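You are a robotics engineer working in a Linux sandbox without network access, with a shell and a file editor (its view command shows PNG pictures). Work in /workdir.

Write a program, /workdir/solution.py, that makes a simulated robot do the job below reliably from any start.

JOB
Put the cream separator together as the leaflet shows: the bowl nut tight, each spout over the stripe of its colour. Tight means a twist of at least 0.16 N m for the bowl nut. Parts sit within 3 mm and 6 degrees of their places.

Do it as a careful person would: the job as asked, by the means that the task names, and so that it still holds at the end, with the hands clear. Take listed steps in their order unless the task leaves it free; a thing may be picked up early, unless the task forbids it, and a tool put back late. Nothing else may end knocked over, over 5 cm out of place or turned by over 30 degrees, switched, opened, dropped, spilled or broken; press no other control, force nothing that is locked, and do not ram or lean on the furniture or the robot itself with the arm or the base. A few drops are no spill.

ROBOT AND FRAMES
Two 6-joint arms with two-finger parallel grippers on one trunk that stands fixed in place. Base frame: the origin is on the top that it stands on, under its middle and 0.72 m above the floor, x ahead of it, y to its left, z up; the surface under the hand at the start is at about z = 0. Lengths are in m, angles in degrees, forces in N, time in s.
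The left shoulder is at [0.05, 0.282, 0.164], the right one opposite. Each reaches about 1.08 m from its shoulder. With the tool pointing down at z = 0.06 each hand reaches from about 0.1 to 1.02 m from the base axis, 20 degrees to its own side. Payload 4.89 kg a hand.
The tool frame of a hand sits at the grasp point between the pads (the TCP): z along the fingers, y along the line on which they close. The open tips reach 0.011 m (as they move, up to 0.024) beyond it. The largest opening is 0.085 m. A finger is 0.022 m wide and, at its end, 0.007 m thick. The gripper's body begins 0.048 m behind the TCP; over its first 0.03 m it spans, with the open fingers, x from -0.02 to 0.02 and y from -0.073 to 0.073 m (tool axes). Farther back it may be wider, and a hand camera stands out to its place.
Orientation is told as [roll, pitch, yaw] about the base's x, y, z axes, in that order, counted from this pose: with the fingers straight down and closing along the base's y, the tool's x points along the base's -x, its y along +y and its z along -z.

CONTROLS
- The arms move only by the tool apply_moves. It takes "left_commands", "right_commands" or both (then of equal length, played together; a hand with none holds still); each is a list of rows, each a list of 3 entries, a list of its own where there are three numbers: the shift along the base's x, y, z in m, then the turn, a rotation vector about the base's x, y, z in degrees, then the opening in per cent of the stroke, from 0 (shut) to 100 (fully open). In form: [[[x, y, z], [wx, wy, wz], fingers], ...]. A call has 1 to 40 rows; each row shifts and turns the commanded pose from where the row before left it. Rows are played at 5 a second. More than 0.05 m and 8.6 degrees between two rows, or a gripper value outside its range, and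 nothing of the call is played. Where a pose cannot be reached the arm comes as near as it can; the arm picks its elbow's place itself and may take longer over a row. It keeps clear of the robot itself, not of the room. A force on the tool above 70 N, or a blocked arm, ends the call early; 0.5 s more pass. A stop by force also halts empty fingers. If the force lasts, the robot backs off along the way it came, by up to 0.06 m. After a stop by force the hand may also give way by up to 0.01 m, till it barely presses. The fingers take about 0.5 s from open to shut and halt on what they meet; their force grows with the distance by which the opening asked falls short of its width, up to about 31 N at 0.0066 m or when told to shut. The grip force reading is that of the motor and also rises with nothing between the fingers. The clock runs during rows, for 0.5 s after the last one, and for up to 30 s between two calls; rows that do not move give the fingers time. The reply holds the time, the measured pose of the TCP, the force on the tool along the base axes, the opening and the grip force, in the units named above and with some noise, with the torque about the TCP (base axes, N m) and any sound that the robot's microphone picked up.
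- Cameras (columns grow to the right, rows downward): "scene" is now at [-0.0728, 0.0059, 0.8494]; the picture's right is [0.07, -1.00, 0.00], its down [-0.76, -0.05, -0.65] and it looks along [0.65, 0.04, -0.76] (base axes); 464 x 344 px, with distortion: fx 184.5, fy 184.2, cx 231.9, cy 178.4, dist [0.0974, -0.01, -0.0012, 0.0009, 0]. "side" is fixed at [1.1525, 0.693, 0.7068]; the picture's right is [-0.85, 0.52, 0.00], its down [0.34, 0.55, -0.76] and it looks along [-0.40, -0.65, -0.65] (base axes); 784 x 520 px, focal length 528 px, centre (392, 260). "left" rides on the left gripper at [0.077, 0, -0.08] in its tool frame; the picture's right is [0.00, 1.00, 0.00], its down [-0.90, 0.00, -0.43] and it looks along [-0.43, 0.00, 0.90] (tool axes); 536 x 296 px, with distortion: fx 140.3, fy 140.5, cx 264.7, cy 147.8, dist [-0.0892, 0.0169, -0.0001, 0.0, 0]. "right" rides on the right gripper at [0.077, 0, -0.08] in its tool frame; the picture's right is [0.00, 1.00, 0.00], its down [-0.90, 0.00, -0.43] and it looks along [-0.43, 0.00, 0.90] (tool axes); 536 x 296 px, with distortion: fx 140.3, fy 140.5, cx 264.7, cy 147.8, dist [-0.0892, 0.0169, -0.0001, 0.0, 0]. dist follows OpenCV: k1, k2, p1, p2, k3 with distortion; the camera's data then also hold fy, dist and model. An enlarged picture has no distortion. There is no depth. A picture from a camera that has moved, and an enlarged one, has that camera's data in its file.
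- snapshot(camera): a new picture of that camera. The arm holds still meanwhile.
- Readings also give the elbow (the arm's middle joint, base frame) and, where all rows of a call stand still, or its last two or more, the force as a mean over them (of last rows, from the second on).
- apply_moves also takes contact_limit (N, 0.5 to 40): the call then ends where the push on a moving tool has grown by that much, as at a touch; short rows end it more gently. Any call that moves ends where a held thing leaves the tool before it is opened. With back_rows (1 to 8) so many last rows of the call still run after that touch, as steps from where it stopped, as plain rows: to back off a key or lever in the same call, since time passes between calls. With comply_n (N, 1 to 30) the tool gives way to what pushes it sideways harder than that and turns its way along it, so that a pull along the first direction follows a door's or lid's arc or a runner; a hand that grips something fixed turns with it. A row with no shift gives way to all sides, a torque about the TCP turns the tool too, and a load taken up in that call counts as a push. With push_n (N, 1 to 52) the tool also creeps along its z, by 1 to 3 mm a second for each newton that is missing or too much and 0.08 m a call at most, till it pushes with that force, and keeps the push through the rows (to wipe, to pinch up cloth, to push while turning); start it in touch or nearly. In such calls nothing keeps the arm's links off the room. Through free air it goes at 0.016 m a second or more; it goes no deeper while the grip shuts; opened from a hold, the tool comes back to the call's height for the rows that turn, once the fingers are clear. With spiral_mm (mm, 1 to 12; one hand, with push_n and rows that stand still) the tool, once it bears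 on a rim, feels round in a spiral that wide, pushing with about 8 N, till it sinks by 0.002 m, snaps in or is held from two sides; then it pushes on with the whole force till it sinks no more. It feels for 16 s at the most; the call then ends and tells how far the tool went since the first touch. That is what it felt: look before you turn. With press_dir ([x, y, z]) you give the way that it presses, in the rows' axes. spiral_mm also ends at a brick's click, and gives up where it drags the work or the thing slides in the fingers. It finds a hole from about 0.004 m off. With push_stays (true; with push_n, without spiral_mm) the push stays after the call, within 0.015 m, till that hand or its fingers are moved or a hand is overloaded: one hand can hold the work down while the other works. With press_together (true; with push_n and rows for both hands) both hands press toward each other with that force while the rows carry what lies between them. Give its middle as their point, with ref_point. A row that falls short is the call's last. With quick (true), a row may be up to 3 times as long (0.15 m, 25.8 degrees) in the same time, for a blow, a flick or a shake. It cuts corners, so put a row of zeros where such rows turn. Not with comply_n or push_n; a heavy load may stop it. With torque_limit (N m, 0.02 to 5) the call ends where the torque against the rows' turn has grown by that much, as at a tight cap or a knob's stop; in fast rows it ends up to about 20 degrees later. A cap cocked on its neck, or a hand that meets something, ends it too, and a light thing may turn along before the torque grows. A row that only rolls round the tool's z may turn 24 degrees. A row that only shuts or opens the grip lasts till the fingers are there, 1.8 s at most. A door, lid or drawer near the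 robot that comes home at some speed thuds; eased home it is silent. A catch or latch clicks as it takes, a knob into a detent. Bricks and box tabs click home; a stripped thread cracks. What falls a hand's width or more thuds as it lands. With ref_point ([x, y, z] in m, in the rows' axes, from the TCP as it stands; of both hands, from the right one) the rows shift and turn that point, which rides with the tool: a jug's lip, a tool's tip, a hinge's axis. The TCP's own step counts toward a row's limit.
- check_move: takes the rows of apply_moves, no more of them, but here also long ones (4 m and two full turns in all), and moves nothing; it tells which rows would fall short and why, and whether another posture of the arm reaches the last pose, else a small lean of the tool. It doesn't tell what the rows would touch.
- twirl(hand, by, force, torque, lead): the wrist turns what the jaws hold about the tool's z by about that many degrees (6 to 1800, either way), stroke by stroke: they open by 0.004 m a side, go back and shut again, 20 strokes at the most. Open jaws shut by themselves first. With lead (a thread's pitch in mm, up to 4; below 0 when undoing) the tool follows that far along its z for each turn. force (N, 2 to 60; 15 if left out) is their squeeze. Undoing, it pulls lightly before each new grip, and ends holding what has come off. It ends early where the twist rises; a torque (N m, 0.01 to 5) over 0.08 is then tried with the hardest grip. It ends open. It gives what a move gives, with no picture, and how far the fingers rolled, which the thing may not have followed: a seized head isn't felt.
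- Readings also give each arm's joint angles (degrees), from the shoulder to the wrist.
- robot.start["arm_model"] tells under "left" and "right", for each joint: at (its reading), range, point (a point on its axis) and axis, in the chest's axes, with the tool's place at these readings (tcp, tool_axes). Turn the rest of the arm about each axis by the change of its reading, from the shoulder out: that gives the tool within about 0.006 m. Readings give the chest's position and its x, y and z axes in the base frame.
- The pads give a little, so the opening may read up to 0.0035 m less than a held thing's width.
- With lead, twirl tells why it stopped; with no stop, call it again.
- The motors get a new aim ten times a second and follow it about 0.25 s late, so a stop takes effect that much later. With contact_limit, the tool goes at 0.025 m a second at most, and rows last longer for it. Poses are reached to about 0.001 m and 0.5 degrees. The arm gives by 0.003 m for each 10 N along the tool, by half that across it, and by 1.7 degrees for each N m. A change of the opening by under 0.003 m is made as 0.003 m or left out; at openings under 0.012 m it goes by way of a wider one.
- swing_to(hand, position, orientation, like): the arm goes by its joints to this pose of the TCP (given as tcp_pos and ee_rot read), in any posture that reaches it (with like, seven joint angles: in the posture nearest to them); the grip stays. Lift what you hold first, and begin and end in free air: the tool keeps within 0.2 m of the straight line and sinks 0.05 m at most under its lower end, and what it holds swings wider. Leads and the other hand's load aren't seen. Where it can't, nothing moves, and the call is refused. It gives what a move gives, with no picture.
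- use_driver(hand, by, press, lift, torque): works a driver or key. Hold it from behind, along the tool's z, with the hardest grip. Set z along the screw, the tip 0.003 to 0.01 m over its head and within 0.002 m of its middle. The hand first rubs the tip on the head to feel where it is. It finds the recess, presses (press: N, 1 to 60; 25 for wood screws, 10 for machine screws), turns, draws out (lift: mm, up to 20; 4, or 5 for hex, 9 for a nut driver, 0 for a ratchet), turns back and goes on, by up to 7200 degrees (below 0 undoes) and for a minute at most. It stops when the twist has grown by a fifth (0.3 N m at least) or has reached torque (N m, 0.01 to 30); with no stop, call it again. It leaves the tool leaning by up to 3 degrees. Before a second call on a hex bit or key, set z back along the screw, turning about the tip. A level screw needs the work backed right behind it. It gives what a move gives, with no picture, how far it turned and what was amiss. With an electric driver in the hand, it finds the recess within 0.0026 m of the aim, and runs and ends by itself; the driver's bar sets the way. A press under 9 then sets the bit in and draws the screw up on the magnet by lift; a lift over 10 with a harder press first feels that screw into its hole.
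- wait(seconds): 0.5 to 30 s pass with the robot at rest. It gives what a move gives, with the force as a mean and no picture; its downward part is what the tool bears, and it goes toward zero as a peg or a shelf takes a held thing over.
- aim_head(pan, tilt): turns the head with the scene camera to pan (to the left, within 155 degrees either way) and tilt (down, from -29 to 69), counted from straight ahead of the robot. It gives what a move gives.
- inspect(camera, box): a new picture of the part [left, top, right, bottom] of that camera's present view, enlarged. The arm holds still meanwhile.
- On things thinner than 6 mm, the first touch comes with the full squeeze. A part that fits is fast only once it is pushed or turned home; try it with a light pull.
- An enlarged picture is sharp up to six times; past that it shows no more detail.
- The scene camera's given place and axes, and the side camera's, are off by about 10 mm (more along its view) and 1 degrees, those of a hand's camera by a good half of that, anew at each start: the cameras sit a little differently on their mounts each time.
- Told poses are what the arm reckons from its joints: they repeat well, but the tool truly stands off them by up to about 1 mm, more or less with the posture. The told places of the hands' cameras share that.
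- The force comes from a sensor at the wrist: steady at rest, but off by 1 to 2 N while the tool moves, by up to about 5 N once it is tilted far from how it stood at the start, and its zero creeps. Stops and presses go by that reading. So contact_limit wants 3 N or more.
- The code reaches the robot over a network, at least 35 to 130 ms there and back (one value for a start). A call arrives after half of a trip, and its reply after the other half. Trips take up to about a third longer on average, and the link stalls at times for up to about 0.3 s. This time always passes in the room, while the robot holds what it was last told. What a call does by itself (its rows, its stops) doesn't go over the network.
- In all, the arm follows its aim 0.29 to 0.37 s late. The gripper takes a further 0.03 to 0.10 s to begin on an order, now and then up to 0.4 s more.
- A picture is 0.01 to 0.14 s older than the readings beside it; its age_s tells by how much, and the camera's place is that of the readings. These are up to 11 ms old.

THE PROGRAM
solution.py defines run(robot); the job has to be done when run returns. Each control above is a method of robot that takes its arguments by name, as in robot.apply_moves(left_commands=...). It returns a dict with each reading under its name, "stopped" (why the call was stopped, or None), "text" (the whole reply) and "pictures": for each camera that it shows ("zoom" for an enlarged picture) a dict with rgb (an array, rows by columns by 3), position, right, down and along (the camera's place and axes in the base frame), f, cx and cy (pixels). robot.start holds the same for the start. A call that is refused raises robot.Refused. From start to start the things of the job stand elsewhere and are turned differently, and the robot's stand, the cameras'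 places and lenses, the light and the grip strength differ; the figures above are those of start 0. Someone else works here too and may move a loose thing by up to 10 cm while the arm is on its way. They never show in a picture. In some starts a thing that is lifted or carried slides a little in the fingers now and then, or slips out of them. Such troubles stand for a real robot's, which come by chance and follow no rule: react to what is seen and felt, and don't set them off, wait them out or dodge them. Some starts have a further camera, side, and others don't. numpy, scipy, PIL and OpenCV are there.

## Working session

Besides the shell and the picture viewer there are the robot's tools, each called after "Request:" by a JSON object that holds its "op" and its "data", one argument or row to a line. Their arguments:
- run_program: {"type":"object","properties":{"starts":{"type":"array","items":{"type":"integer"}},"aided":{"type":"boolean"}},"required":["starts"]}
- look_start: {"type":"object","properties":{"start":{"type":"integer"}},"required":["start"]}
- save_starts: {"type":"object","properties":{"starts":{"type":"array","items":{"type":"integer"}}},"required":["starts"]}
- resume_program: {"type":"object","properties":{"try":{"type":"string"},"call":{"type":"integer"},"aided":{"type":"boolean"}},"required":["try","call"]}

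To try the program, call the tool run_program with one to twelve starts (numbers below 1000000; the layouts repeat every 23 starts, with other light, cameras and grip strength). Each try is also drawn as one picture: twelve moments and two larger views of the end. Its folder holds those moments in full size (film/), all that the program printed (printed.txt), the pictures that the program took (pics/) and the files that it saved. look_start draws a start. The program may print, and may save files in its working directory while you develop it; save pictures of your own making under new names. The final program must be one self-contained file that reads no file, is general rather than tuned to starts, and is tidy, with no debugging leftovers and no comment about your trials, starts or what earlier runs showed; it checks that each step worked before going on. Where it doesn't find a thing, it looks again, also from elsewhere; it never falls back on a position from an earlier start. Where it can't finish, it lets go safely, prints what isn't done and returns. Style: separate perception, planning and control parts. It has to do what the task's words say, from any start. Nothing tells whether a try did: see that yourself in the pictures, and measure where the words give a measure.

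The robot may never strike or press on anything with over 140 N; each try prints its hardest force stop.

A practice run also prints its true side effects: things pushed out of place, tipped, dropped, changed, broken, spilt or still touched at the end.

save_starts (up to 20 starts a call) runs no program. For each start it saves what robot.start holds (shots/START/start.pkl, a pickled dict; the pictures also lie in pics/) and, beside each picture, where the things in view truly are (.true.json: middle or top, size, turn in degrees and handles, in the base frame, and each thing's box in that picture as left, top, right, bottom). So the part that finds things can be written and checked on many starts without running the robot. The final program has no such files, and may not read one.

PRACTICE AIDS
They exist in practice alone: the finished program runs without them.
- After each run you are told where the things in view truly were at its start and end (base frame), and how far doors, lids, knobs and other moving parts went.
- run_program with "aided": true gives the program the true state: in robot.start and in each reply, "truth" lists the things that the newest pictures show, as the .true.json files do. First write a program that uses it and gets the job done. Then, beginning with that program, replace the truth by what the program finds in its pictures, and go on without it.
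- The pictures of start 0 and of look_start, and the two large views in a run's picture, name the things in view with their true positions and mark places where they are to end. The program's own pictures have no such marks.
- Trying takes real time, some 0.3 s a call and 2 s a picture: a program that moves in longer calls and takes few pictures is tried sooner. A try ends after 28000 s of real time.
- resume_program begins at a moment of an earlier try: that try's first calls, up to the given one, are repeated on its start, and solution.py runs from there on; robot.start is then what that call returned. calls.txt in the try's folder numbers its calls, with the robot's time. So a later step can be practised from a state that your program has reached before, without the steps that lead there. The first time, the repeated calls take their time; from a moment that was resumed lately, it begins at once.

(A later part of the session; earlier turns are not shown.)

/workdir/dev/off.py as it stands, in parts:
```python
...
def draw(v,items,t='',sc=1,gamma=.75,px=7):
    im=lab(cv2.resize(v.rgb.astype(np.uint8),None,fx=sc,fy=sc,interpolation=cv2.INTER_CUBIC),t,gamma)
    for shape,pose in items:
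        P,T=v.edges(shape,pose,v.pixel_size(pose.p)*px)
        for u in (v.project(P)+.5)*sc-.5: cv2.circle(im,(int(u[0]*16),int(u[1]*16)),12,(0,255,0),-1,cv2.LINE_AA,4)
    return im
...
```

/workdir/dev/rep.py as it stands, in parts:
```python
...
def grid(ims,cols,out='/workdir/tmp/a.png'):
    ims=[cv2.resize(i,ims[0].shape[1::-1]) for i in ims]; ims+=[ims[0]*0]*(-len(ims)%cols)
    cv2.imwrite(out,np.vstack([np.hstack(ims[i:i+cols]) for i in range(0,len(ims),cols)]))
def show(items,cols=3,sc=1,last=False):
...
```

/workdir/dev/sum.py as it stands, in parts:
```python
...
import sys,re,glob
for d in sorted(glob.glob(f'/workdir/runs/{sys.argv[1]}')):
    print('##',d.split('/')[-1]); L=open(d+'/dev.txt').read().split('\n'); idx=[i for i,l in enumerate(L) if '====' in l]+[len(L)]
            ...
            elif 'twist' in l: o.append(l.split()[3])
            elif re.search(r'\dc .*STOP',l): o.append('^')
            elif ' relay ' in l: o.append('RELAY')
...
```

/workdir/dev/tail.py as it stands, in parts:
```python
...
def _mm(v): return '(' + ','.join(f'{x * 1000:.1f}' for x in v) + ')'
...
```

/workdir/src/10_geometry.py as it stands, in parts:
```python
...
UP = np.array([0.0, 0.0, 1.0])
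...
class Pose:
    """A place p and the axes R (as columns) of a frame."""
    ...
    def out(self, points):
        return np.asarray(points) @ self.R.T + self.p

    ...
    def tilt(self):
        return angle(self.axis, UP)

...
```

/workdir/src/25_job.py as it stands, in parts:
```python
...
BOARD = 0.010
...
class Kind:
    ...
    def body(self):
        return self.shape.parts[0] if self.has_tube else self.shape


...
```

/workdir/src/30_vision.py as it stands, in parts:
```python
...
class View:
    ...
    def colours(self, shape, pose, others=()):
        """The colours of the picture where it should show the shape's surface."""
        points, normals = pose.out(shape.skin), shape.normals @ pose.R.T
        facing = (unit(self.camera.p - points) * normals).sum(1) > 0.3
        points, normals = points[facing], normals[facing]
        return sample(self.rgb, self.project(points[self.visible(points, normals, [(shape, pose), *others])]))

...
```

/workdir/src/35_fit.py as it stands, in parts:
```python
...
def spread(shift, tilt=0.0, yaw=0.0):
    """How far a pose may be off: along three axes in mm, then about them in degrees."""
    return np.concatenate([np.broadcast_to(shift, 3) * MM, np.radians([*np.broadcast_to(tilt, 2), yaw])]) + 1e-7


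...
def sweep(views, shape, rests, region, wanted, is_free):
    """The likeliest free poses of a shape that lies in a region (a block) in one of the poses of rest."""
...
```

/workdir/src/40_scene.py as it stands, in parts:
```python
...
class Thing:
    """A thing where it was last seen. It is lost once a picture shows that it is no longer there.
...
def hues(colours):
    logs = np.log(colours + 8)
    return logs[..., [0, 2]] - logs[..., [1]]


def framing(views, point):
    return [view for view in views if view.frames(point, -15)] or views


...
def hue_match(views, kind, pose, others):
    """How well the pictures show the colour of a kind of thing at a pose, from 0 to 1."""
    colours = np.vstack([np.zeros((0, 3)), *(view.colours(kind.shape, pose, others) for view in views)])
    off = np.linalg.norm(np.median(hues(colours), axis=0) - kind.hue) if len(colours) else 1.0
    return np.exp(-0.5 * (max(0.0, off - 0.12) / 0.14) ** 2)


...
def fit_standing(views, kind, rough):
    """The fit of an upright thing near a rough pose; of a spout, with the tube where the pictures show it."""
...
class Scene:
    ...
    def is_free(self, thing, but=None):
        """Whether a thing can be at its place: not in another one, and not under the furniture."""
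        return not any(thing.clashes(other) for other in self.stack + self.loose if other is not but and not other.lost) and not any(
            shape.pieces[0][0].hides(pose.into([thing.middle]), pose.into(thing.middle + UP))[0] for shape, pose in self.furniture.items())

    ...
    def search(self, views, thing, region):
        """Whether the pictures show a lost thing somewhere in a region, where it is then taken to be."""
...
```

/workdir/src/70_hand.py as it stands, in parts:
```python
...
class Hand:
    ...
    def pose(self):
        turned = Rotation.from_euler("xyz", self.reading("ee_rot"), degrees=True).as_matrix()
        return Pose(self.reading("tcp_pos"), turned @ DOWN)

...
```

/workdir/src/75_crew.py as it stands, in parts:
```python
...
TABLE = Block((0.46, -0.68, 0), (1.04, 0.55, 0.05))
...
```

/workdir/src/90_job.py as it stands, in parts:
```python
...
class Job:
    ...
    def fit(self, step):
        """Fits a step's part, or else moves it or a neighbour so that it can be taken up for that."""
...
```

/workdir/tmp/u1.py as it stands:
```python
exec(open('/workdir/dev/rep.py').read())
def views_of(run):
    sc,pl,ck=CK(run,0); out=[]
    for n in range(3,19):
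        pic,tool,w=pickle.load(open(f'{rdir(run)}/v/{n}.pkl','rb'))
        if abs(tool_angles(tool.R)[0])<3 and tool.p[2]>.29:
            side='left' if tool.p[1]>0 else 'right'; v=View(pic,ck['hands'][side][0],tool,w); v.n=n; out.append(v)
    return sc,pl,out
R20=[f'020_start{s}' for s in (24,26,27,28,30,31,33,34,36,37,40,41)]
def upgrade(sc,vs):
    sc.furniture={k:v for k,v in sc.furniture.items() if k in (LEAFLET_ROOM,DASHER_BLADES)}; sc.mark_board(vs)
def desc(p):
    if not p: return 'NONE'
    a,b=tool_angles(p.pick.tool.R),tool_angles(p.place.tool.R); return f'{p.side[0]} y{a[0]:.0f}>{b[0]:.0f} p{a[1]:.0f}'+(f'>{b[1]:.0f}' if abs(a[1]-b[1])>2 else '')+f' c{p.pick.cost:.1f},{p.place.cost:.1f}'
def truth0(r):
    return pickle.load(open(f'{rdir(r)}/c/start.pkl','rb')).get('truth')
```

View /workdir/runs/024_start48/film.png

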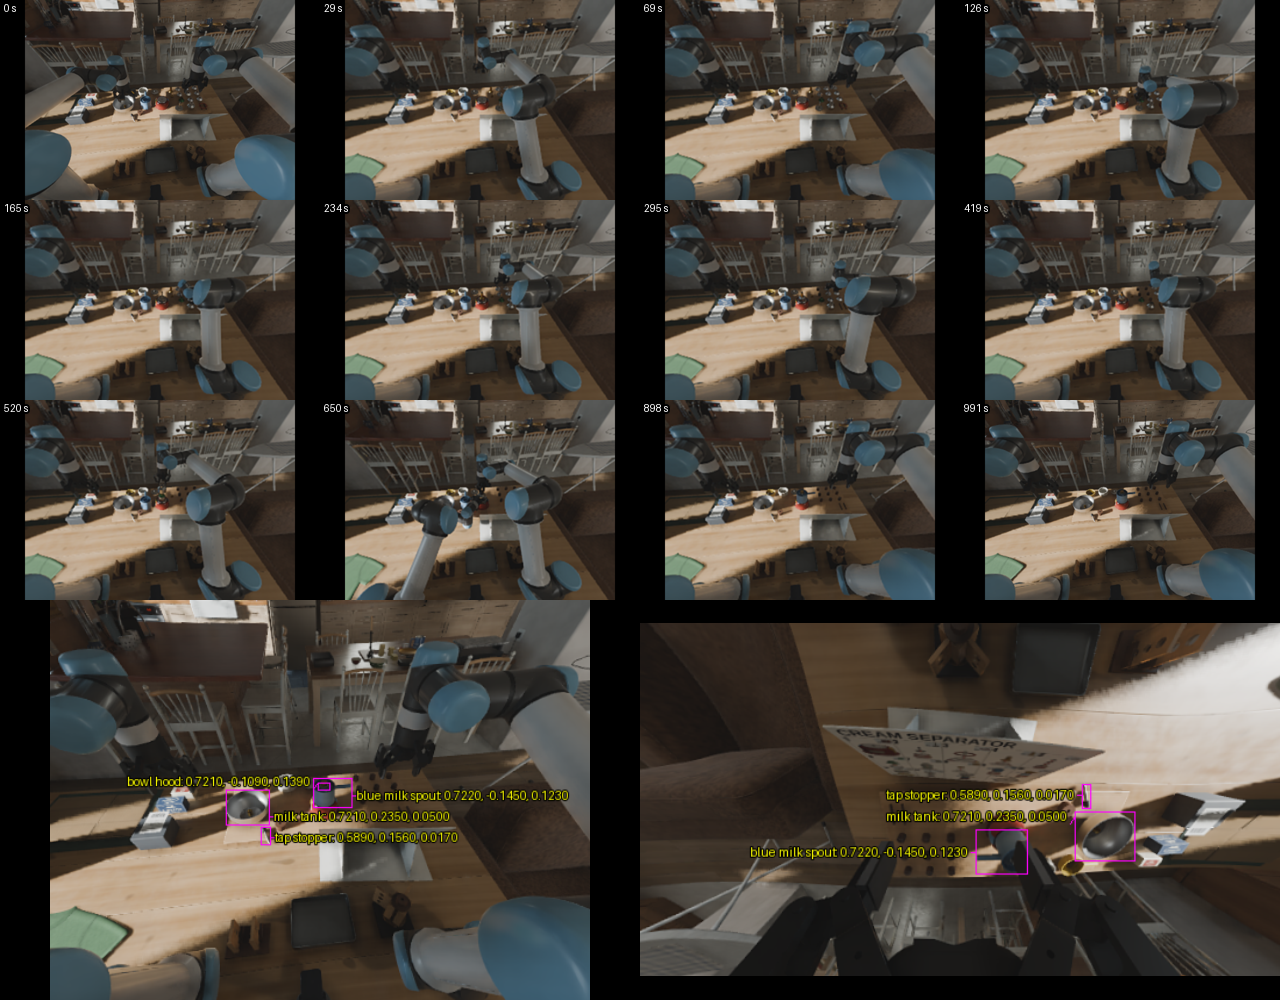

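```bash
cd /workdir && cat > tmp/v2.py <<'E'
exec(open('/workdir/tmp/u1.py').read())
sc,pl,vs=views_of('024_start48')
kind=cream_spout; ims=[]
for rough in sweep(vs, kind.body, [Pose(UP*BOARD)], TABLE, 6, lambda pose: sc.is_free(Thing(kind, pose))):
    near=framing(vs,rough.out(kind.body.middle)); one=fit_standing(near,kind,rough)
    pieces=[fit(near, part, one.pose, spread(0.2), [(kind.shape, one.pose)], reach=0.0005) for part in kind.shape.parts]
    cols=np.vstack([v.colours(kind.shape,one.pose) for v in near])
    print(_mm(one.pose.p),f'yaw {one.pose.yaw:.0f} s{one.support:.2f} n{one.count}',[f'{p.support:.2f}/{p.count}' for p in pieces],np.round(np.median(hues(cols),0),2),np.median(cols,0),f'{hue_match(near,kind,one.pose,()):.2f}')
    if not ims: ims=[draw(v,[(kind.shape,one.pose)],'',1) for v in near]
for t in sc.loose:
    near=framing(vs,t.middle); cols=np.vstack([v.colours(t.kind.shape,t.pose) for v in near]); print(t.kind.name,_mm(t.pose.p),np.round(np.median(hues(cols),0)-t.kind.hue,2),np.median(cols,0))
grid(ims,2)
E
python3 tmp/v2.py
```

```text
(901.3,195.1,9.9) yaw 89 s0.30 n1298 ['0.31/1075', '0.25/219'] [ 0.15 -0.35] [169.543  139.1699  97.0469] 0.33
(667.8,-376.3,9.1) yaw 1 s0.18 n811 ['0.18/742', '0.19/90'] [ 0.17 -0.21] [73.3125 61.4551 44.9385] 0.05
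(1076.7,-652.6,10.0) yaw -115 s0.22 n100 ['0.22/70', '0.19/30'] [ 0.16 -0.22] [67.9375 57.125  43.8438] 0.06
(529.2,-23.0,9.1) yaw -74 s0.15 n760 ['0.13/644', '0.21/120'] [ 0.12 -0.14] [196.7656 173.293  149.5054] 0.01
(594.7,289.7,7.7) yaw -81 s0.14 n711 ['0.13/580', '0.21/84'] [ 0.11 -0.12] [199.     176.8828 155.4375] 0.01
(620.1,-171.2,4.4) yaw 63 s0.14 n690 ['0.12/543', '0.22/125'] [ 0.14 -0.16] [199.0566 169.4395 144.3613] 0.02
cone disc (835.8,-394.5,21.4) [-0.08  0.06] [79.5625 76.8311 71.7227]
cone disc (750.5,-394.3,21.7) [-0.1   0.08] [90.4082 89.3174 84.8442]
cone disc (921.0,-484.8,21.0) [-0.1   0.08] [97.4717 95.1035 90.144 ]
cone disc (921.1,-304.7,20.9) [-0.09  0.06] [96.9219 92.3594 85.1465]
cone disc (750.3,-484.2,21.6) [-0.11  0.08] [93.875  90.6992 85.7959]
cone disc (835.6,-484.5,21.3) [-0.1   0.07] [91.979  88.3008 82.3145]
cone disc (835.8,-304.4,21.3) [-0.07  0.04] [85.793  79.8223 69.7881]
cone disc (921.0,-394.7,21.0) [-0.11  0.08] [94.9375 92.9551 89.0605]
green top cone (750.6,-304.4,21.5) [-0.05  0.02] [33.     45.1475 30.7334]
rubber ring (656.0,-485.2,20.1) [-0.07  0.04] [83.2031 40.7051 31.9819]
bowl nut (823.7,-224.7,9.5) [-0.08  0.04] [65.4688 48.5566 25.8672]
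bowl hood (655.7,-369.4,10.0) [-0.07  0.01] [71.0435 65.9902 58.9531]
blue spout (726.4,40.5,9.8) [ 0.01 -0.  ] [69.8193 70.5156 73.2607]
bowl foot (650.6,-259.7,10.0) [-0.07  0.02] [67.915  64.1875 56.8418]
stopper's holder (636.2,94.8,11.0) [ 0.06 -0.07] [131.0454  96.1895  76.7891]
distributor (905.8,-224.2,10.3) [-0.05 -0.08] [90.2549 63.2856 27.9204]
float (907.8,-52.8,10.0) [-0.04  0.  ] [79.     72.0654 62.707 ]
milk tank (721.5,235.0,9.5) [-0.03  0.01] [80.3535 76.9453 73.0015]
float chamber (907.7,64.7,11.3) [-0.09  0.03] [112.3613 107.855   96.5273]
stopper (550.7,141.4,13.0) [-0.06  0.07] [130.     117.8672 107.7412]
```

View /workdir/tmp/a.png

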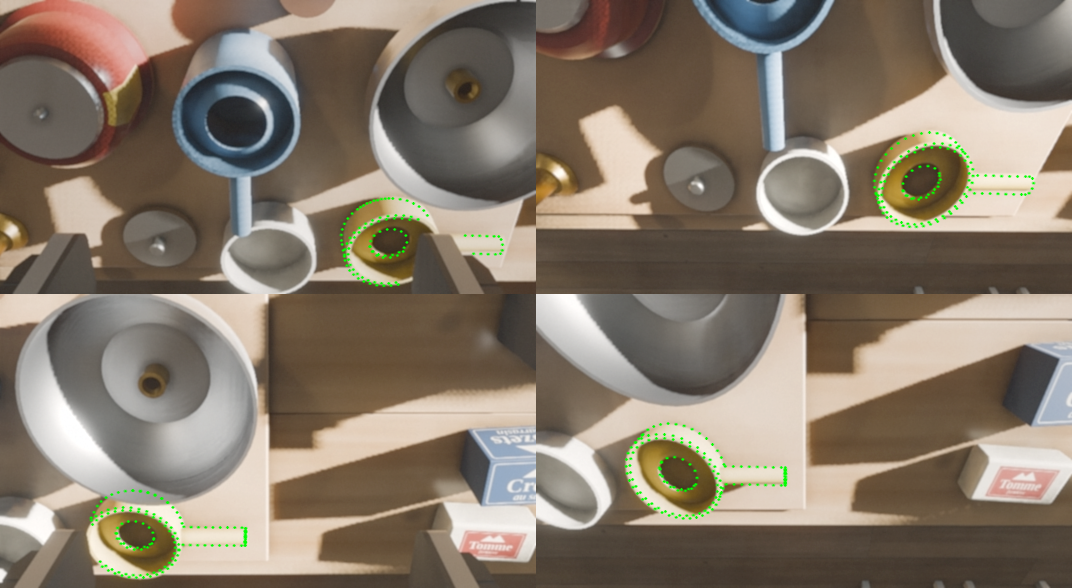

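```bash
cd /workdir && awk '/==== 18 /,/==== 19 /' runs/024_start59/dev.txt | cut -c1-170; awk '/==== 17 /,/L202/' runs/024_start54/dev.txt | cut -c1-170; python3 - <<'E'
exec(open('/workdir/tmp/u1.py').read())
show([('024_start59',170),('024_start59',171),('024_start59',172),('024_start59',175),('024_start54',199),('024_start54',201),('024_start54',202),('024_start54',204),('024_start54',220)],last=True)
E
```

```text
 441  804.5 ==== 18 fitting the milk tank
 441  804.5 fitting stopper left [-60.  45.  -0.]>[-60.  45.  -0.] from (535.3,29.0,-0.9) drop 0.000 c0.0,0.0 [0.9s]
 441  804.5 fitting milk tank left [60. 18.  0.]>[45. 18.  0.] from (710.3,429.5,8.6) drop 0.000 c0.0,0.0 [0.6s]
 442  807.3     l 1 (718.5,-8.7,287.8) [-44.9  20.1   0. ] w40.3 F[-0.2, -0.8, 0.9] Mz0.04 
 443  810.6     l 13 (716.8,-14.3,304.7) [45.  18.  -0.3] w40.3 F[1.3, 0.3, -0.4] Mz0.06 
 444  810.6   L167 sight_stack STACK s0.67 n1415 d(-0.4,-0.2,-1.2) a0.0 tilt0.0
 445  814.2     l 12 (708.0,425.1,206.8) [59.7 18.   0.3] w40.3 F[1.6, -0.2, 0.3] Mz0.11 
 446  814.2   L168 confirm TANK s0.89 n689 d(-0.2,0.3,0.6) a0.0 tilt0.0 | true(-0.1,0.2,0.6) tilt 0
 448  818.9     l 19c (709.0,425.5,120.3) [60.3 17.6 -0. ] w40.3 F[2.0, 0.6, -0.3] Mz0.1 
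 449  818.9   L169 confirm TANK s0.84 n640 d(-0.2,-0.1,-0.3) a0.0 tilt0.0 | true(0.2,0.3,0.8) tilt 0
 450  823.4     l 18c (707.0,424.9,47.0) [59.8 18.3 -0.1] w40.3 F[0.7, 0.8, 0.6] Mz0.05 
 451  824.5     l 1 (707.0,424.8,47.2) [59.8 18.3 -0.1] w22.7 F[0.9, 0.6, 0.7] Mz0.07 
 452  827.0     l 9 (706.7,425.5,206.6) [59.8 18.3 -0.1] w22.7 F[0.7, 0.4, -3.0] Mz0.06 
 453  830.2     l 12 (716.0,-15.9,303.7) [45.  18.3  0.1] w22.7 F[0.7, 0.6, -2.2] Mz0.03 
 454  830.2   L170 find_held TANK s0.42 n126 d(-3.0,-2.8,-1.9) a3.3 tilt3.0 | true(1.8,2.6,3.3) tilt 0
 454  830.2   L171 find_held TANK s0.50 n112 d(-5.4,-4.0,-8.8) a21.8 tilt21.5 | true(-5.0,-4.8,13.0) tilt 0
 455  833.4     l 10c (710.8,-23.1,283.3) [45.3 38.5 -0.6] w22.7 F[1.2, 1.1, -1.7] Mz0.05 
 456  833.4   L172 find_held TANK s0.42 n160 d(3.0,1.1,-2.0) a0.1 tilt1.1 | true(-10.5,-9.4,11.2) tilt 20
 456  833.4   L173 find_held TANK s0.47 n164 d(2.1,2.0,-0.9) a1.3 tilt0.1 | true(-9.0,-9.8,10.1) tilt 20
 457  835.4     l 4c (708.1,-24.2,285.1) [44.8 37.6 -0.8] w22.7 F[1.5, 0.7, -2.1] Mz0.1 
 458  835.4   L174 find_held TANK s0.40 n170 d(0.9,-0.6,-0.7) a0.7 tilt1.5 | true(-10.7,-9.3,11.3) tilt 19
 458  835.4   L175 find_held TANK s0.49 n171 d(-0.1,0.0,0.1) a0.1 tilt0.8 | true(-9.2,-9.5,10.5) tilt 19
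 459  837.6     l 5c (708.6,-23.6,273.2) [45.3 37.5 -0.7] w22.7 F[0.7, 0.8, -2.4] Mz0.02 STOP
 460  838.7     l 1 (708.6,-23.6,273.7) [45.3 37.6 -0.8] w40.3 F[0.7, 0.3, 0.1] Mz0.06 
 461  840.0     l 3 (708.6,-23.8,304.3) [45.3 37.5 -0.8] w40.3 F[1.2, 0.5, -0.3] Mz0.08 
 462  840.0   L176 take_seat TANK s0.49 n519 d(2.3,1.2,-0.6) a0.2 tilt0.2 | true(0.7,1.6,0.4) tilt 0
 462  840.0 ==== 19 fitting the stopper
 468  851.5 ==== 17 fitting the float
 468  851.5 fitting milk tank left [-15.  10.  -0.]>[-15.  10.   0.] from (653.8,316.4,8.4) drop 0.000 c0.0,0.0 [0.4s]
 468  851.5 fitting stopper right [-90. -39.   0.]>[-45.  45.   0.] from (631.8,-137.4,13.2) drop 0.000 c0.0,0.0 [0.9s]
 468  851.5 fitting float left [-45.  20.   0.]>[-45.  20.  -0.] from (905.9,-3.4,9.6) drop 0.000 c0.0,0.0 [0.5s]
 469  854.8     l 1 (684.8,-34.0,277.3) [ 59.8 -19.8   0.8] w32.0 F[-0.7, 0.7, 0.3] Mz0.03 
 470  859.1     l 18 (903.2,-0.2,163.7) [-45.1  19.8   0.1] w32.0 F[-1.5, -0.4, -0.3] Mz0.07 
 471  859.1   L196 confirm FLOAT s0.69 n411 d(2.3,-0.1,-1.4) a0.0 tilt0.0
 473  864.5     l 22c (905.9,-0.9,70.7) [-45.   20.2  -0.2] w32.0 F[-1.1, 0.1, -0.3] Mz0.06 
 474  864.5   L197 confirm FLOAT s0.62 n380 d(0.6,-0.2,0.1) a0.0 tilt0.0
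 475  866.6     l 6c (906.1,-0.9,49.6) [-45.1  19.8   0.1] w32.0 F[-1.3, 0.4, 0.1] Mz0.05 
 476  868.0     l 1 (906.1,-0.9,49.7) [-45.1  19.8   0.1] w15.6 F[-1.1, 0.3, 0.5] Mz0.04 
 477  870.1     l 7 (905.8,-1.2,164.0) [-45.1  19.8   0.1] w15.6 F[-1.5, 0.0, -0.8] Mz0.04 
 478  873.2     l 11 (718.5,-58.7,288.2) [-44.9  20.3   0. ] w15.6 F[-1.2, 0.0, -0.7] Mz0.05 
 479  873.2   L198 find_held FLOAT s0.50 n310 d(0.3,0.3,0.6) a0.1 tilt0.3
 480  875.8     l 8c (717.6,-58.5,255.0) [-44.9  20.3   0. ] w15.6 F[-1.4, -0.2, -0.2] Mz0.06 
 481  875.8   L199 find_held FLOAT s0.79 n219 d(0.1,-0.2,0.3) a0.1 tilt0.2
 482  875.8   L200 sight_stack STACK s0.68 n1380 d(0.9,-1.0,-1.2) a0.0 tilt0.0
 483  879.0     l 8c (719.2,-59.6,237.6) [-44.9  19.7   0. ] w15.6 F[-1.5, 0.2, 3.6] Mz0.06 
 484  880.1     l 1 (718.9,-59.7,236.2) [-45.   19.7   0.1] w32.3 F[-2.4, -0.3, 2.9] Mz0.05 
 485  881.7     l 4 (719.1,-59.7,285.8) [-44.9  19.7   0. ] w32.3 F[-1.1, 0.0, -0.8] Mz0.04 
 486  881.7   L201 take_seat FLOAT s0.13 n301 d(-2.4,-0.0,12.9) a0.5 tilt0.5
 487  883.2     l 1 (719.1,-59.7,285.7) [-44.9  19.7   0. ] w85.3 F[-1.3, 0.1, -0.7] Mz0.04 
 488  887.0     l 15 (681.1,-84.4,338.0) [ 66.   24.4 -12.5] w85.3 F[-0.4, 0.0, -1.0] Mz-0.05 
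 489  887.0   L202 take_seat FLOAT s0.28 n547 d(2.3,2.3,2.4) a1.2 tilt1.2
```

View /workdir/tmp/a.png

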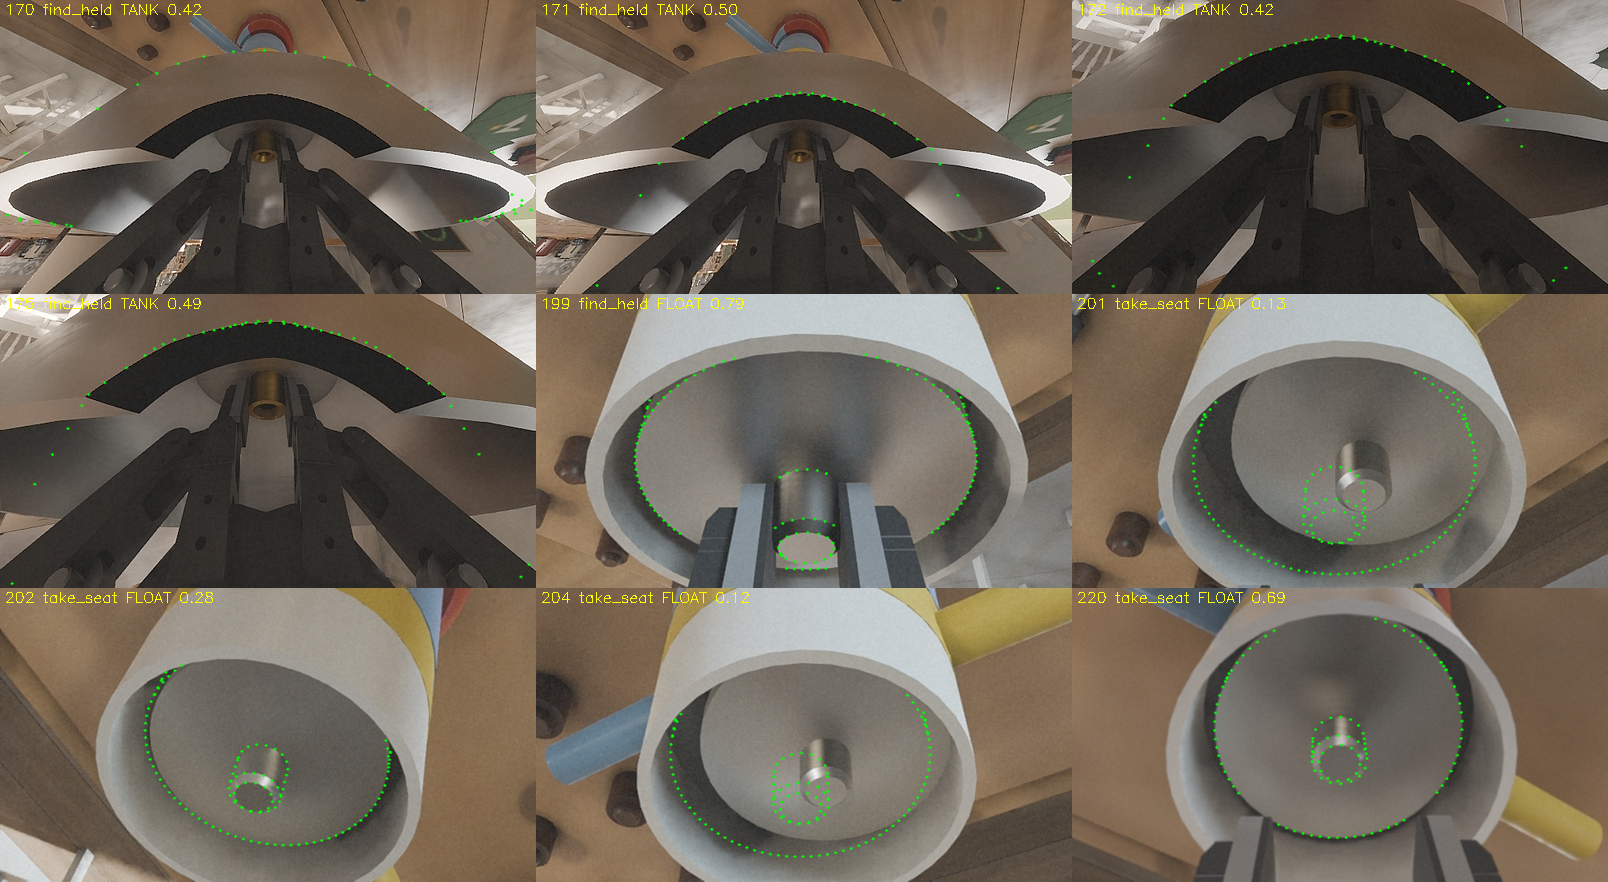

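```bash
cd /workdir && cat > dev/stat.py <<'E'
"statistics per kind over runs: stat.py GLOB"
import sys,re,glob,collections,numpy as np
S=collections.defaultdict(lambda:collections.defaultdict(list))
for d in sorted(glob.glob(f'/workdir/runs/{sys.argv[1]}')):
    L=open(d+'/dev.txt').read().split('\n'); idx=[i for i,l in enumerate(L) if '====' in l]+[len(L)]
    for a,b in zip(idx,idx[1:]):
        name=L[a].split('====')[1].replace('fitting the ','').strip().split(' ',1)[1]; st=0; s=S[name]
        for l in L[a:b]:
            m=re.search(r'L(\d+) (find_held|take_seat|sight_stack|confirm) \S+ s(\S+) n(\d+) d\((\S+)\) a(\S+) tilt(\S+)( yaw\S+)?( \| true\((\S+)\) tilt (\S+))?',l)
            if m and float(m[3])>.4:
                s[m[2]].append([float(x) for x in m[5].split(',')]+[float(m[3])])
                if m[9]: s[m[2]+'T'].append([float(x) for x in m[10].split(',')]+[0])
            st+=bool(re.search(r'\dc .*STOP',l))
        s['stops'].append(st)
for n,s in S.items():
    print(f'{n[:13]:13s} stops',dict(sorted(collections.Counter(s['stops']).items())),end=' ')
    for k in ('sight_stack','take_seat','find_heldT','take_seatT'):
        if s[k]: v=np.array(s[k]); print(f'{k[-5:]} z{np.median(v[:,2]):.1f} r{np.median(np.hypot(v[:,0],v[:,1])):.1f}/{np.hypot(v[:,0],v[:,1]).max():.1f}',end=' ')
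    print()
E
python3 dev/stat.py '02[34]_*'; python3 dev/sum.py '02[34]_*' 'tank' | grep -v '##' | sed 's/18 milk tank//; s/S\.[^ ]* //' | cut -c1-150
```

```text
bowl foot     stops {0: 1, 1: 22} stack z0.4 r0.2/0.6 _seat z-0.3 r0.4/0.8 heldT z0.2 r0.9/2.0 seatT z0.2 r1.1/1.7 
rubber ring   stops {0: 10, 1: 9, 2: 3} stack z-0.2 r0.7/1.6 _seat z0.1 r0.7/1.3 heldT z0.6 r1.3/23.6 seatT z0.8 r1.2/2.4 
distributor   stops {1: 21} stack z-0.5 r0.6/1.5 _seat z0.3 r0.3/1.0 heldT z0.8 r1.1/2.3 seatT z0.0 r1.1/1.7 
cone disc     stops {0: 165, 1: 3} stack z-0.3 r0.3/1.5 _seat z-0.6 r0.6/1.8 heldT z1.0 r0.9/3.2 seatT z0.5 r0.9/3.1 
green top con stops {0: 1, 1: 19, 2: 1} stack z-0.2 r0.7/1.0 _seat z-0.3 r0.5/1.0 heldT z0.7 r1.0/1.8 seatT z1.1 r1.1/1.4 
bowl hood     stops {1: 19, 2: 1, 8: 1} stack z-0.2 r0.3/1.2 _seat z-0.5 r0.8/1.9 heldT z0.4 r1.0/2.0 seatT z0.2 r1.0/2.1 
bowl nut      stops {1: 19, 2: 2} stack z-0.6 r0.7/2.6 _seat z-2.0 r0.9/1.5 
tightening th stops {0: 21} 
blue spout    stops {0: 1, 1: 10, 2: 6, 3: 4} stack z-1.1 r0.6/1.6 _seat z-1.0 r0.6/1.3 heldT z0.6 r1.1/7.4 seatT z0.9 r1.1/2.8 
yellow spout  stops {0: 4, 1: 16} stack z-0.9 r0.4/2.4 _seat z-0.7 r0.7/1.4 
float chamber stops {1: 17, 5: 1, 6: 1} stack z-0.2 r0.6/2.2 _seat z-0.8 r0.5/2.2 
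float         stops {0: 1, 1: 18} stack z-1.2 r0.7/1.9 _seat z-1.0 r0.4/4.4 
milk tank     stops {1: 18, 2: 1} stack z-1.1 r0.4/1.8 _seat z-0.9 r0.5/2.6 heldT z0.8 r1.0/14.1 seatT z0.8 r1.0/1.8 
stopper       stops {1: 18, 2: 1} stack z-0.6 r0.7/3.8 _seat z-0.8 r0.9/4.4 heldT z0.8 r0.9/2.5 seatT z1.1 r1.1/3.7 
    29s r 15/10>15 H.73(-0.4,0.5,0.0)a0.1 H.74(0.0,0.4,-0.0)a0.0 ^ =L187 .69(0.9,0.1,-1.1)t0.3 T(-0.4,-0.6,0.9)t0
    32s r 15/10>15 H.67(-0.3,0.9,0.6)a0.2 H.68(0.4,-0.0,-0.2)a0.1 ^ =L188 .75(-0.1,0.2,-0.9)t0.1 T(-0.6,-0.4,0.7)t0
    28s r 15/10>15 H.77(0.1,-0.6,-0.2)a0.2 H.80(-0.1,0.2,0.2)a0.1 ^ =L185 .69(0.4,-0.1,-0.8)t0.0 T(-1.3,0.3,0.6)t0
    29s l -15/10>-15 H.50(0.2,-0.9,-0.7)a0.4 H.34(0.8,-0.3,0.1)a0.2 H.45(0.3,0.1,0.2)a0.1 ^ =L174 .67(0.3,-0.4,-1.1)t0.2 T(-1.0,0.6,1.0)t0
    34s l 60/10>-15 H.55(-0.1,0.7,0.9)a0.4 H.55(-0.1,-0.1,-0.4)a0.1 ^ =L216 .62(-0.1,0.4,-0.9)t0.2 T(-0.6,-0.2,0.7)t0
    32s l 60/10>-15 H.70(-0.7,0.6,0.1)a0.1 H.69(0.2,-0.2,-0.4)a0.1 ^ =L187 .75(-0.2,-0.1,-1.2)t0.1 T(0.3,-0.7,1.1)t0
    36s r 30/10>30 H.73(0.3,-0.0,0.3)a0.5 H.76(-0.1,-0.3,-0.0)a0.0 ^ =L180 .79(0.7,-0.1,-0.9)t0.3 T(-0.6,1.7,0.8)t0
    28s r 15/0>15 H.71(0.0,-0.1,-0.3)a0.2 H.73(0.4,-0.0,0.2)a0.1 ^ =L185 .76(0.5,-0.2,-0.7)t0.4 T(0.4,-0.0,0.6)t0
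    30s r 15/10>15 H.67(-0.3,0.7,-0.5)a0.3 H.68(-0.2,-0.2,-0.3)a0.0 ^ =L182 .76(0.4,0.0,-0.8)t0.2 T(-0.6,-1.2,0.7)t0
    69s r 45/10>45 RELAY ^ H.53(-0.1,0.8,-1.3)a0.4 H.55(0.0,-0.1,0.1)a0.3 ^ =L184 .74(0.1,-0.6,-1.3)t0.1 T(0.2,-1.4,1.1)t0
    33s l 90/10>30 H.60(-0.4,0.2,-0.1)a0.6 H.78(0.4,-0.4,0.2)a0.3 ^ =L174 .86(0.3,-0.0,-1.0)t0.2 T(-0.9,-0.4,0.9)t0
    30s l 45/10>-30 H.67(-0.0,-0.5,-0.7)a0.6 H.66(0.0,0.1,0.3)a0.1 ^ =L192 .80(0.1,0.3,-0.8)t0.3 T(-0.5,-0.2,0.6)t0
    35s l 90/10>30 H.56(-0.1,0.6,-0.2)a0.5 H.73(0.5,-0.0,-0.0)a0.1 ^ =L189 .81(0.1,-0.1,-1.1)t0.2 T(-0.9,-0.5,1.0)t0
    34s l -15/10>-15 H.66(0.1,0.3,0.1)a0.2 H.66(0.1,-0.1,0.2)a0.0 ^ =L227 .74(0.5,0.7,-1.1)t0.0 T(-0.8,-0.0,1.0)t0
    54s r 15/0>15 ! the milk tank is not whe S.72(-0.3,0.2,-0.9) H.71(0.6,0.4,0.5)a0.4 H.71(-0.0,-0.0,0.4)a0.1 ^ =L182 .77(0.5,0.3,-0.9)t0.3 T(-0.7,-0
    70s l 60/10>-15 ! it slipped out of the fi S.68(-0.2,-0.0,-0.5) H.56(0.2,0.6,-1.1)a0.4 H.56(-0.1,0.2,-0.2)a0.1 ^ =L203 .63(0.4,-0.2,-0.7)t0.2 T(-0
    30s l 0/10>-30 H.64(0.6,-0.2,-0.1)a0.2 H.64(0.2,0.2,0.1)a0.1 ^ =L198 .78(0.6,-0.1,-1.0)t0.3 T(-1.1,-0.1,0.8)t0
    36s l 60/18>45 H.42(-3.0,-2.8,-1.9)a3.3 H.50(-5.4,-4.0,-8.8)a21.8 H.42(3.0,1.1,-2.0)a0.1 H.47(2.1,2.0,-0.9)a1.3 H.40(0.9,-0.6,-0.7)a0.7 H.49(-0.1,
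    28s r 15/10>15 H.53(-0.6,-0.0,0.0)a0.3 H.67(-0.2,-0.0,-0.5)a0.3 ^ =L208 .75(-0.6,1.1,-1.2)t0.1 T(0.3,-0.1,1.0)t0
```

```bash
cd /workdir && cat > tmp/v3.py <<'E'
import sys,re,glob,numpy as np
for d in sorted(glob.glob('/workdir/runs/02[34]_*')):
    L=open(d+'/dev.txt').read().split('\n'); idx=[i for i,l in enumerate(L) if '====' in l]+[len(L)]
    for a,b in zip(idx,idx[1:]):
        name=L[a].split('====')[1].replace('fitting the ','').strip().split(' ',1)[1]
        st=[re.search(r'([lr]) \d+c \((\S+)\) \[(.*?)\] w\S+ F\[(.*?)\]',l) for l in L[a:b] if re.search(r'\dc .*STOP',l)]
        if len(st)>1 and not any('!!!!' in l or ' relay ' in l for l in L[a:b]):
            P=np.array([[float(x) for x in m[2].split(',')] for m in st])
            print(d[-11:],name,st[0][1],[round(float(x)) for x in st[0][3].split()],' '.join('(%.1f,%.1f,%.1f)'%tuple(p) for p in P[:-1]-P[-1]))
E
python3 tmp/v3.py
```

```text
024_start50 bowl hood r [0, 0, 0] (-2.4,-0.3,13.5)
024_start54 float chamber l [60, -20, 1] (-2.1,0.9,6.5) (0.0,1.2,6.2) (-2.5,0.7,6.7) (-0.9,2.3,6.4)
024_start61 green top cone r [0, 0, 0] (-0.7,0.0,14.3)
024_start61 bowl hood r [0, 0, 0] (-5.9,-1.3,13.3) (-5.2,-1.0,13.6) (-3.9,-1.2,13.4) (-3.8,0.1,13.5) (-1.9,-1.6,13.5) (-4.4,-1.7,13.4) (-1.6,0.2,13.5)
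```

```bash
cd /workdir && python3 dev/sum.py '024_start61' 'foot|ring|distr|^10|green|hood|nut' | cut -c1-900; awk '/==== 12 /,/==== 13 /' runs/024_start61/dev.txt | cut -c1-150 | sed -n '9,32p'
```

```text
## 024_start61
0 bowl foot     55s r 0/-0>0 H.65(0.5,0.1,-0.5)a0.1 H.66(-0.0,-0.4,0.1)a0.1 S.66(-0.1,-0.0,0.2) ^ =L14 .62(-0.0,-0.2,-0.4)t0.1 T(1.2,0.0,0.3)t0
1 rubber ring   33s r -90/-48>-90 H.74(-0.8,-2.5,2.9)a3.3 H.80(-0.0,0.6,0.3)a1.2 S.66(0.3,0.0,-0.2) ^ =L24 .93(0.0,-0.2,-0.0)t0.8 T(0.8,-0.0,0.9)t0
2 distributor   30s r -0/10>0 H.80(0.8,-0.3,-1.0)a0.5 H.79(-0.2,0.1,0.4)a0.1 S.61(-0.4,-0.3,-0.7) ^ =L37 .69(0.3,0.9,0.2)t0.1 T(0.9,0.2,0.1)t0
10 cone disc    27s r -0/20>0 H.80(0.9,-0.1,0.2)a1.0 H.78(-0.2,0.2,-0.2)a0.1 S.55(-0.9,-0.0,-0.5) =L119 .64(-0.1,-0.3,-0.7)t0.4 T(0.7,0.2,0.4)t0
11 green top c  32s r 0/-0>0 H.75(-0.3,-0.1,0.3)a0.1 H.75(0.3,-0.1,0.2)a0.0 S.42(-0.7,-0.5,0.2) ^ H.75(-0.2,0.1,-0.1)a0.1 H.75(0.2,-0.1,-0.2)a0.0 S.44(0.1,-0.0,-0.1) ^ =L130 .73(0.7,0.2,-0.3)t0.6 T(1.4,0.1,1.1)t0
12 bowl hood    87s r 0/-0>0 H.80(0.1,-0.0,-0.4)a0.3 H.82(0.1,0.1,0.0)a0.1 S.46(-0.2,0.1,0.7) ^ H.82(4.6,0.8,0.8)a4.6 H.81(0.0,0.0,-0.5)a0.0 S.46(-0.4,0.1,-1.8) ^ H.75(4.0,0.5,0.2)a4.8 H.78(-0.3,-0.3,0.2)a0.0 S.41(0.2,0.0,-1.0) ^ H.77(0.9,0.0,-0.1)a0.6 H.78(0.3,-0.0,0.2)a0.1 S.39(0.2,-0.0,-0.7) ^ H.77(0.3,-0.1,-0.3)a0.4 H.78(-0.6,-0.0,0.1)a0.1 S.41(0.1,0.0,-0.9) ^ H.79(0.4,-0.1,0.1)a0.2 H.78(0.1,-0.1,0.0)a0.1 S.40(-0.6,-0.1,-0.9) ^ H.78(0.7,0.2,0.0)a0.3 H.79(-0.1,-0.1,0.1)a0.1 S.44(1.2,-0.0,-0.7) ^ H.77(-0.0,-0.0,-0.1)a0.2 H.78(0.3,-0.1,0.1)a0.1 S.45(0.0,-0.0,-0.7) ^ =L157 .73(1.8,0.7,-0.7)t0.1 T(0.8,0.6,0.3)t0
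13 bowl nut     25s r 0/-0>0 H.82(0.9,-0.3,-0.2)a0.4 H.81(0.0,0.6,0.0)a0.1 S.66(1.9,0.9,-0.7) ^ =L164 .73(-0.2,-0.9,-1.9)t0.2
14t tightening 115s 0.385
 274  478.8     r 1 (710.3,-460.2,87.6) [ 0.1 -0.3 -0.2] w38.4 F[0.1, -0.4, 0.9] Mz0.01 
 275  480.9     r 7 (709.3,-460.1,199.2) [ 0.1 -0.3 -0.3] w38.4 F[0.2, -0.1, -1.8] Mz-0.02 
 276  484.6     r 12 (768.0,-211.6,233.5) [0.1 0.1 0.2] w38.4 F[0.1, -0.7, -1.1] Mz0.0 
 277  484.6   L133 find_held HOOD s0.80 n463 d(0.1,-0.0,-0.4) a0.3 tilt0.5 | true(0.8,0.7,0.8) tilt 1
 278  487.5     r 10c (766.9,-211.3,266.0) [ 0.1  0.  -0.2] w38.4 F[0.1, -0.4, -1.4] Mz-0.02 
 279  487.5   L134 find_held HOOD s0.82 n463 d(0.1,0.1,0.0) a0.1 tilt0.1 | true(0.9,0.5,0.3) tilt 0
 280  487.5   L135 sight_stack STACK s0.46 n2402 d(-0.2,0.1,0.7) a0.0 tilt0.0
 281  491.9     r 18c (767.4,-211.1,197.9) [0.1 0.1 0.2] w38.4 F[0.0, -0.1, -0.6] Mz0.02 STOP
 282  493.5     r 5 (767.2,-211.7,267.5) [0.1 0.1 0.2] w38.4 F[-0.1, -0.1, -1.7] Mz-0.01 
 283  493.5   L136 find_held HOOD s0.82 n468 d(4.6,0.8,0.8) a4.6 tilt4.9 | true(0.4,0.2,0.1) tilt 5
 284  495.2     r 4c (768.1,-210.8,265.6) [ 0.1 -3.5 -0.9] w38.4 F[0.5, 0.0, -1.0] Mz0.0 
 285  495.2   L137 find_held HOOD s0.81 n466 d(0.0,0.0,-0.5) a0.0 tilt1.1 | true(1.3,0.2,0.5) tilt 1
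 286  495.2   L138 sight_stack STACK s0.46 n2304 d(-0.4,0.1,-1.8) a0.0 tilt0.0
 287  499.5     r 18c (768.1,-210.8,198.2) [-0.3 -3.8 -0.7] w37.6 F[0.2, 0.0, -1.2] Mz0.0 STOP
 288  501.2     r 5 (767.9,-211.1,266.8) [-0.3 -3.9 -0.8] w37.6 F[0.4, -0.3, -1.6] Mz-0.02 
 289  501.2   L139 find_held HOOD s0.75 n465 d(4.0,0.5,0.2) a4.8 tilt5.6 | true(1.5,0.0,0.3) tilt 6
 290  503.1     r 4c (769.6,-210.9,266.0) [ 0.2 -8.4 -1. ] w37.6 F[0.4, -0.7, -1.5] Mz-0.01 
 291  503.1   L140 find_held HOOD s0.78 n462 d(-0.3,-0.3,0.2) a0.0 tilt1.0 | true(0.7,0.3,0.8) tilt 1
 292  503.1   L141 sight_stack STACK s0.41 n2687 d(0.2,0.0,-1.0) a0.0 tilt0.0
 293  507.4     r 18c (769.4,-211.0,198.0) [-0.3 -8.3 -1. ] w37.6 F[0.8, -0.5, 0.4] Mz0.01 STOP
 294  509.1     r 5 (769.3,-211.0,266.8) [-0.3 -8.4 -1. ] w37.6 F[1.1, -0.3, -2.1] Mz-0.02 
 295  509.1   L142 find_held HOOD s0.77 n465 d(0.9,0.0,-0.1) a0.6 tilt1.6 | true(1.4,0.3,0.1) tilt 2
 296  510.8     r 4c (770.3,-211.2,265.7) [ 0.2 -9.  -1.4] w37.6 F[0.7, -0.3, -1.6] Mz-0.01 
 297  510.8   L143 find_held HOOD s0.78 n462 d(0.3,-0.0,0.2) a0.1 tilt1.0 | true(0.6,-0.1,-0.0) tilt 1
```

```bash
cd /workdir && python3 - <<'E'
exec(open('/workdir/tmp/u1.py').read())
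show([('024_start61',135),('024_start61',126)],cols=2,sc=1.7)
E
python3 - <<'E'
import cv2; print(cv2.imread('/workdir/tmp/a.png').shape)
E
```

```text
(1000, 1822, 3)
```

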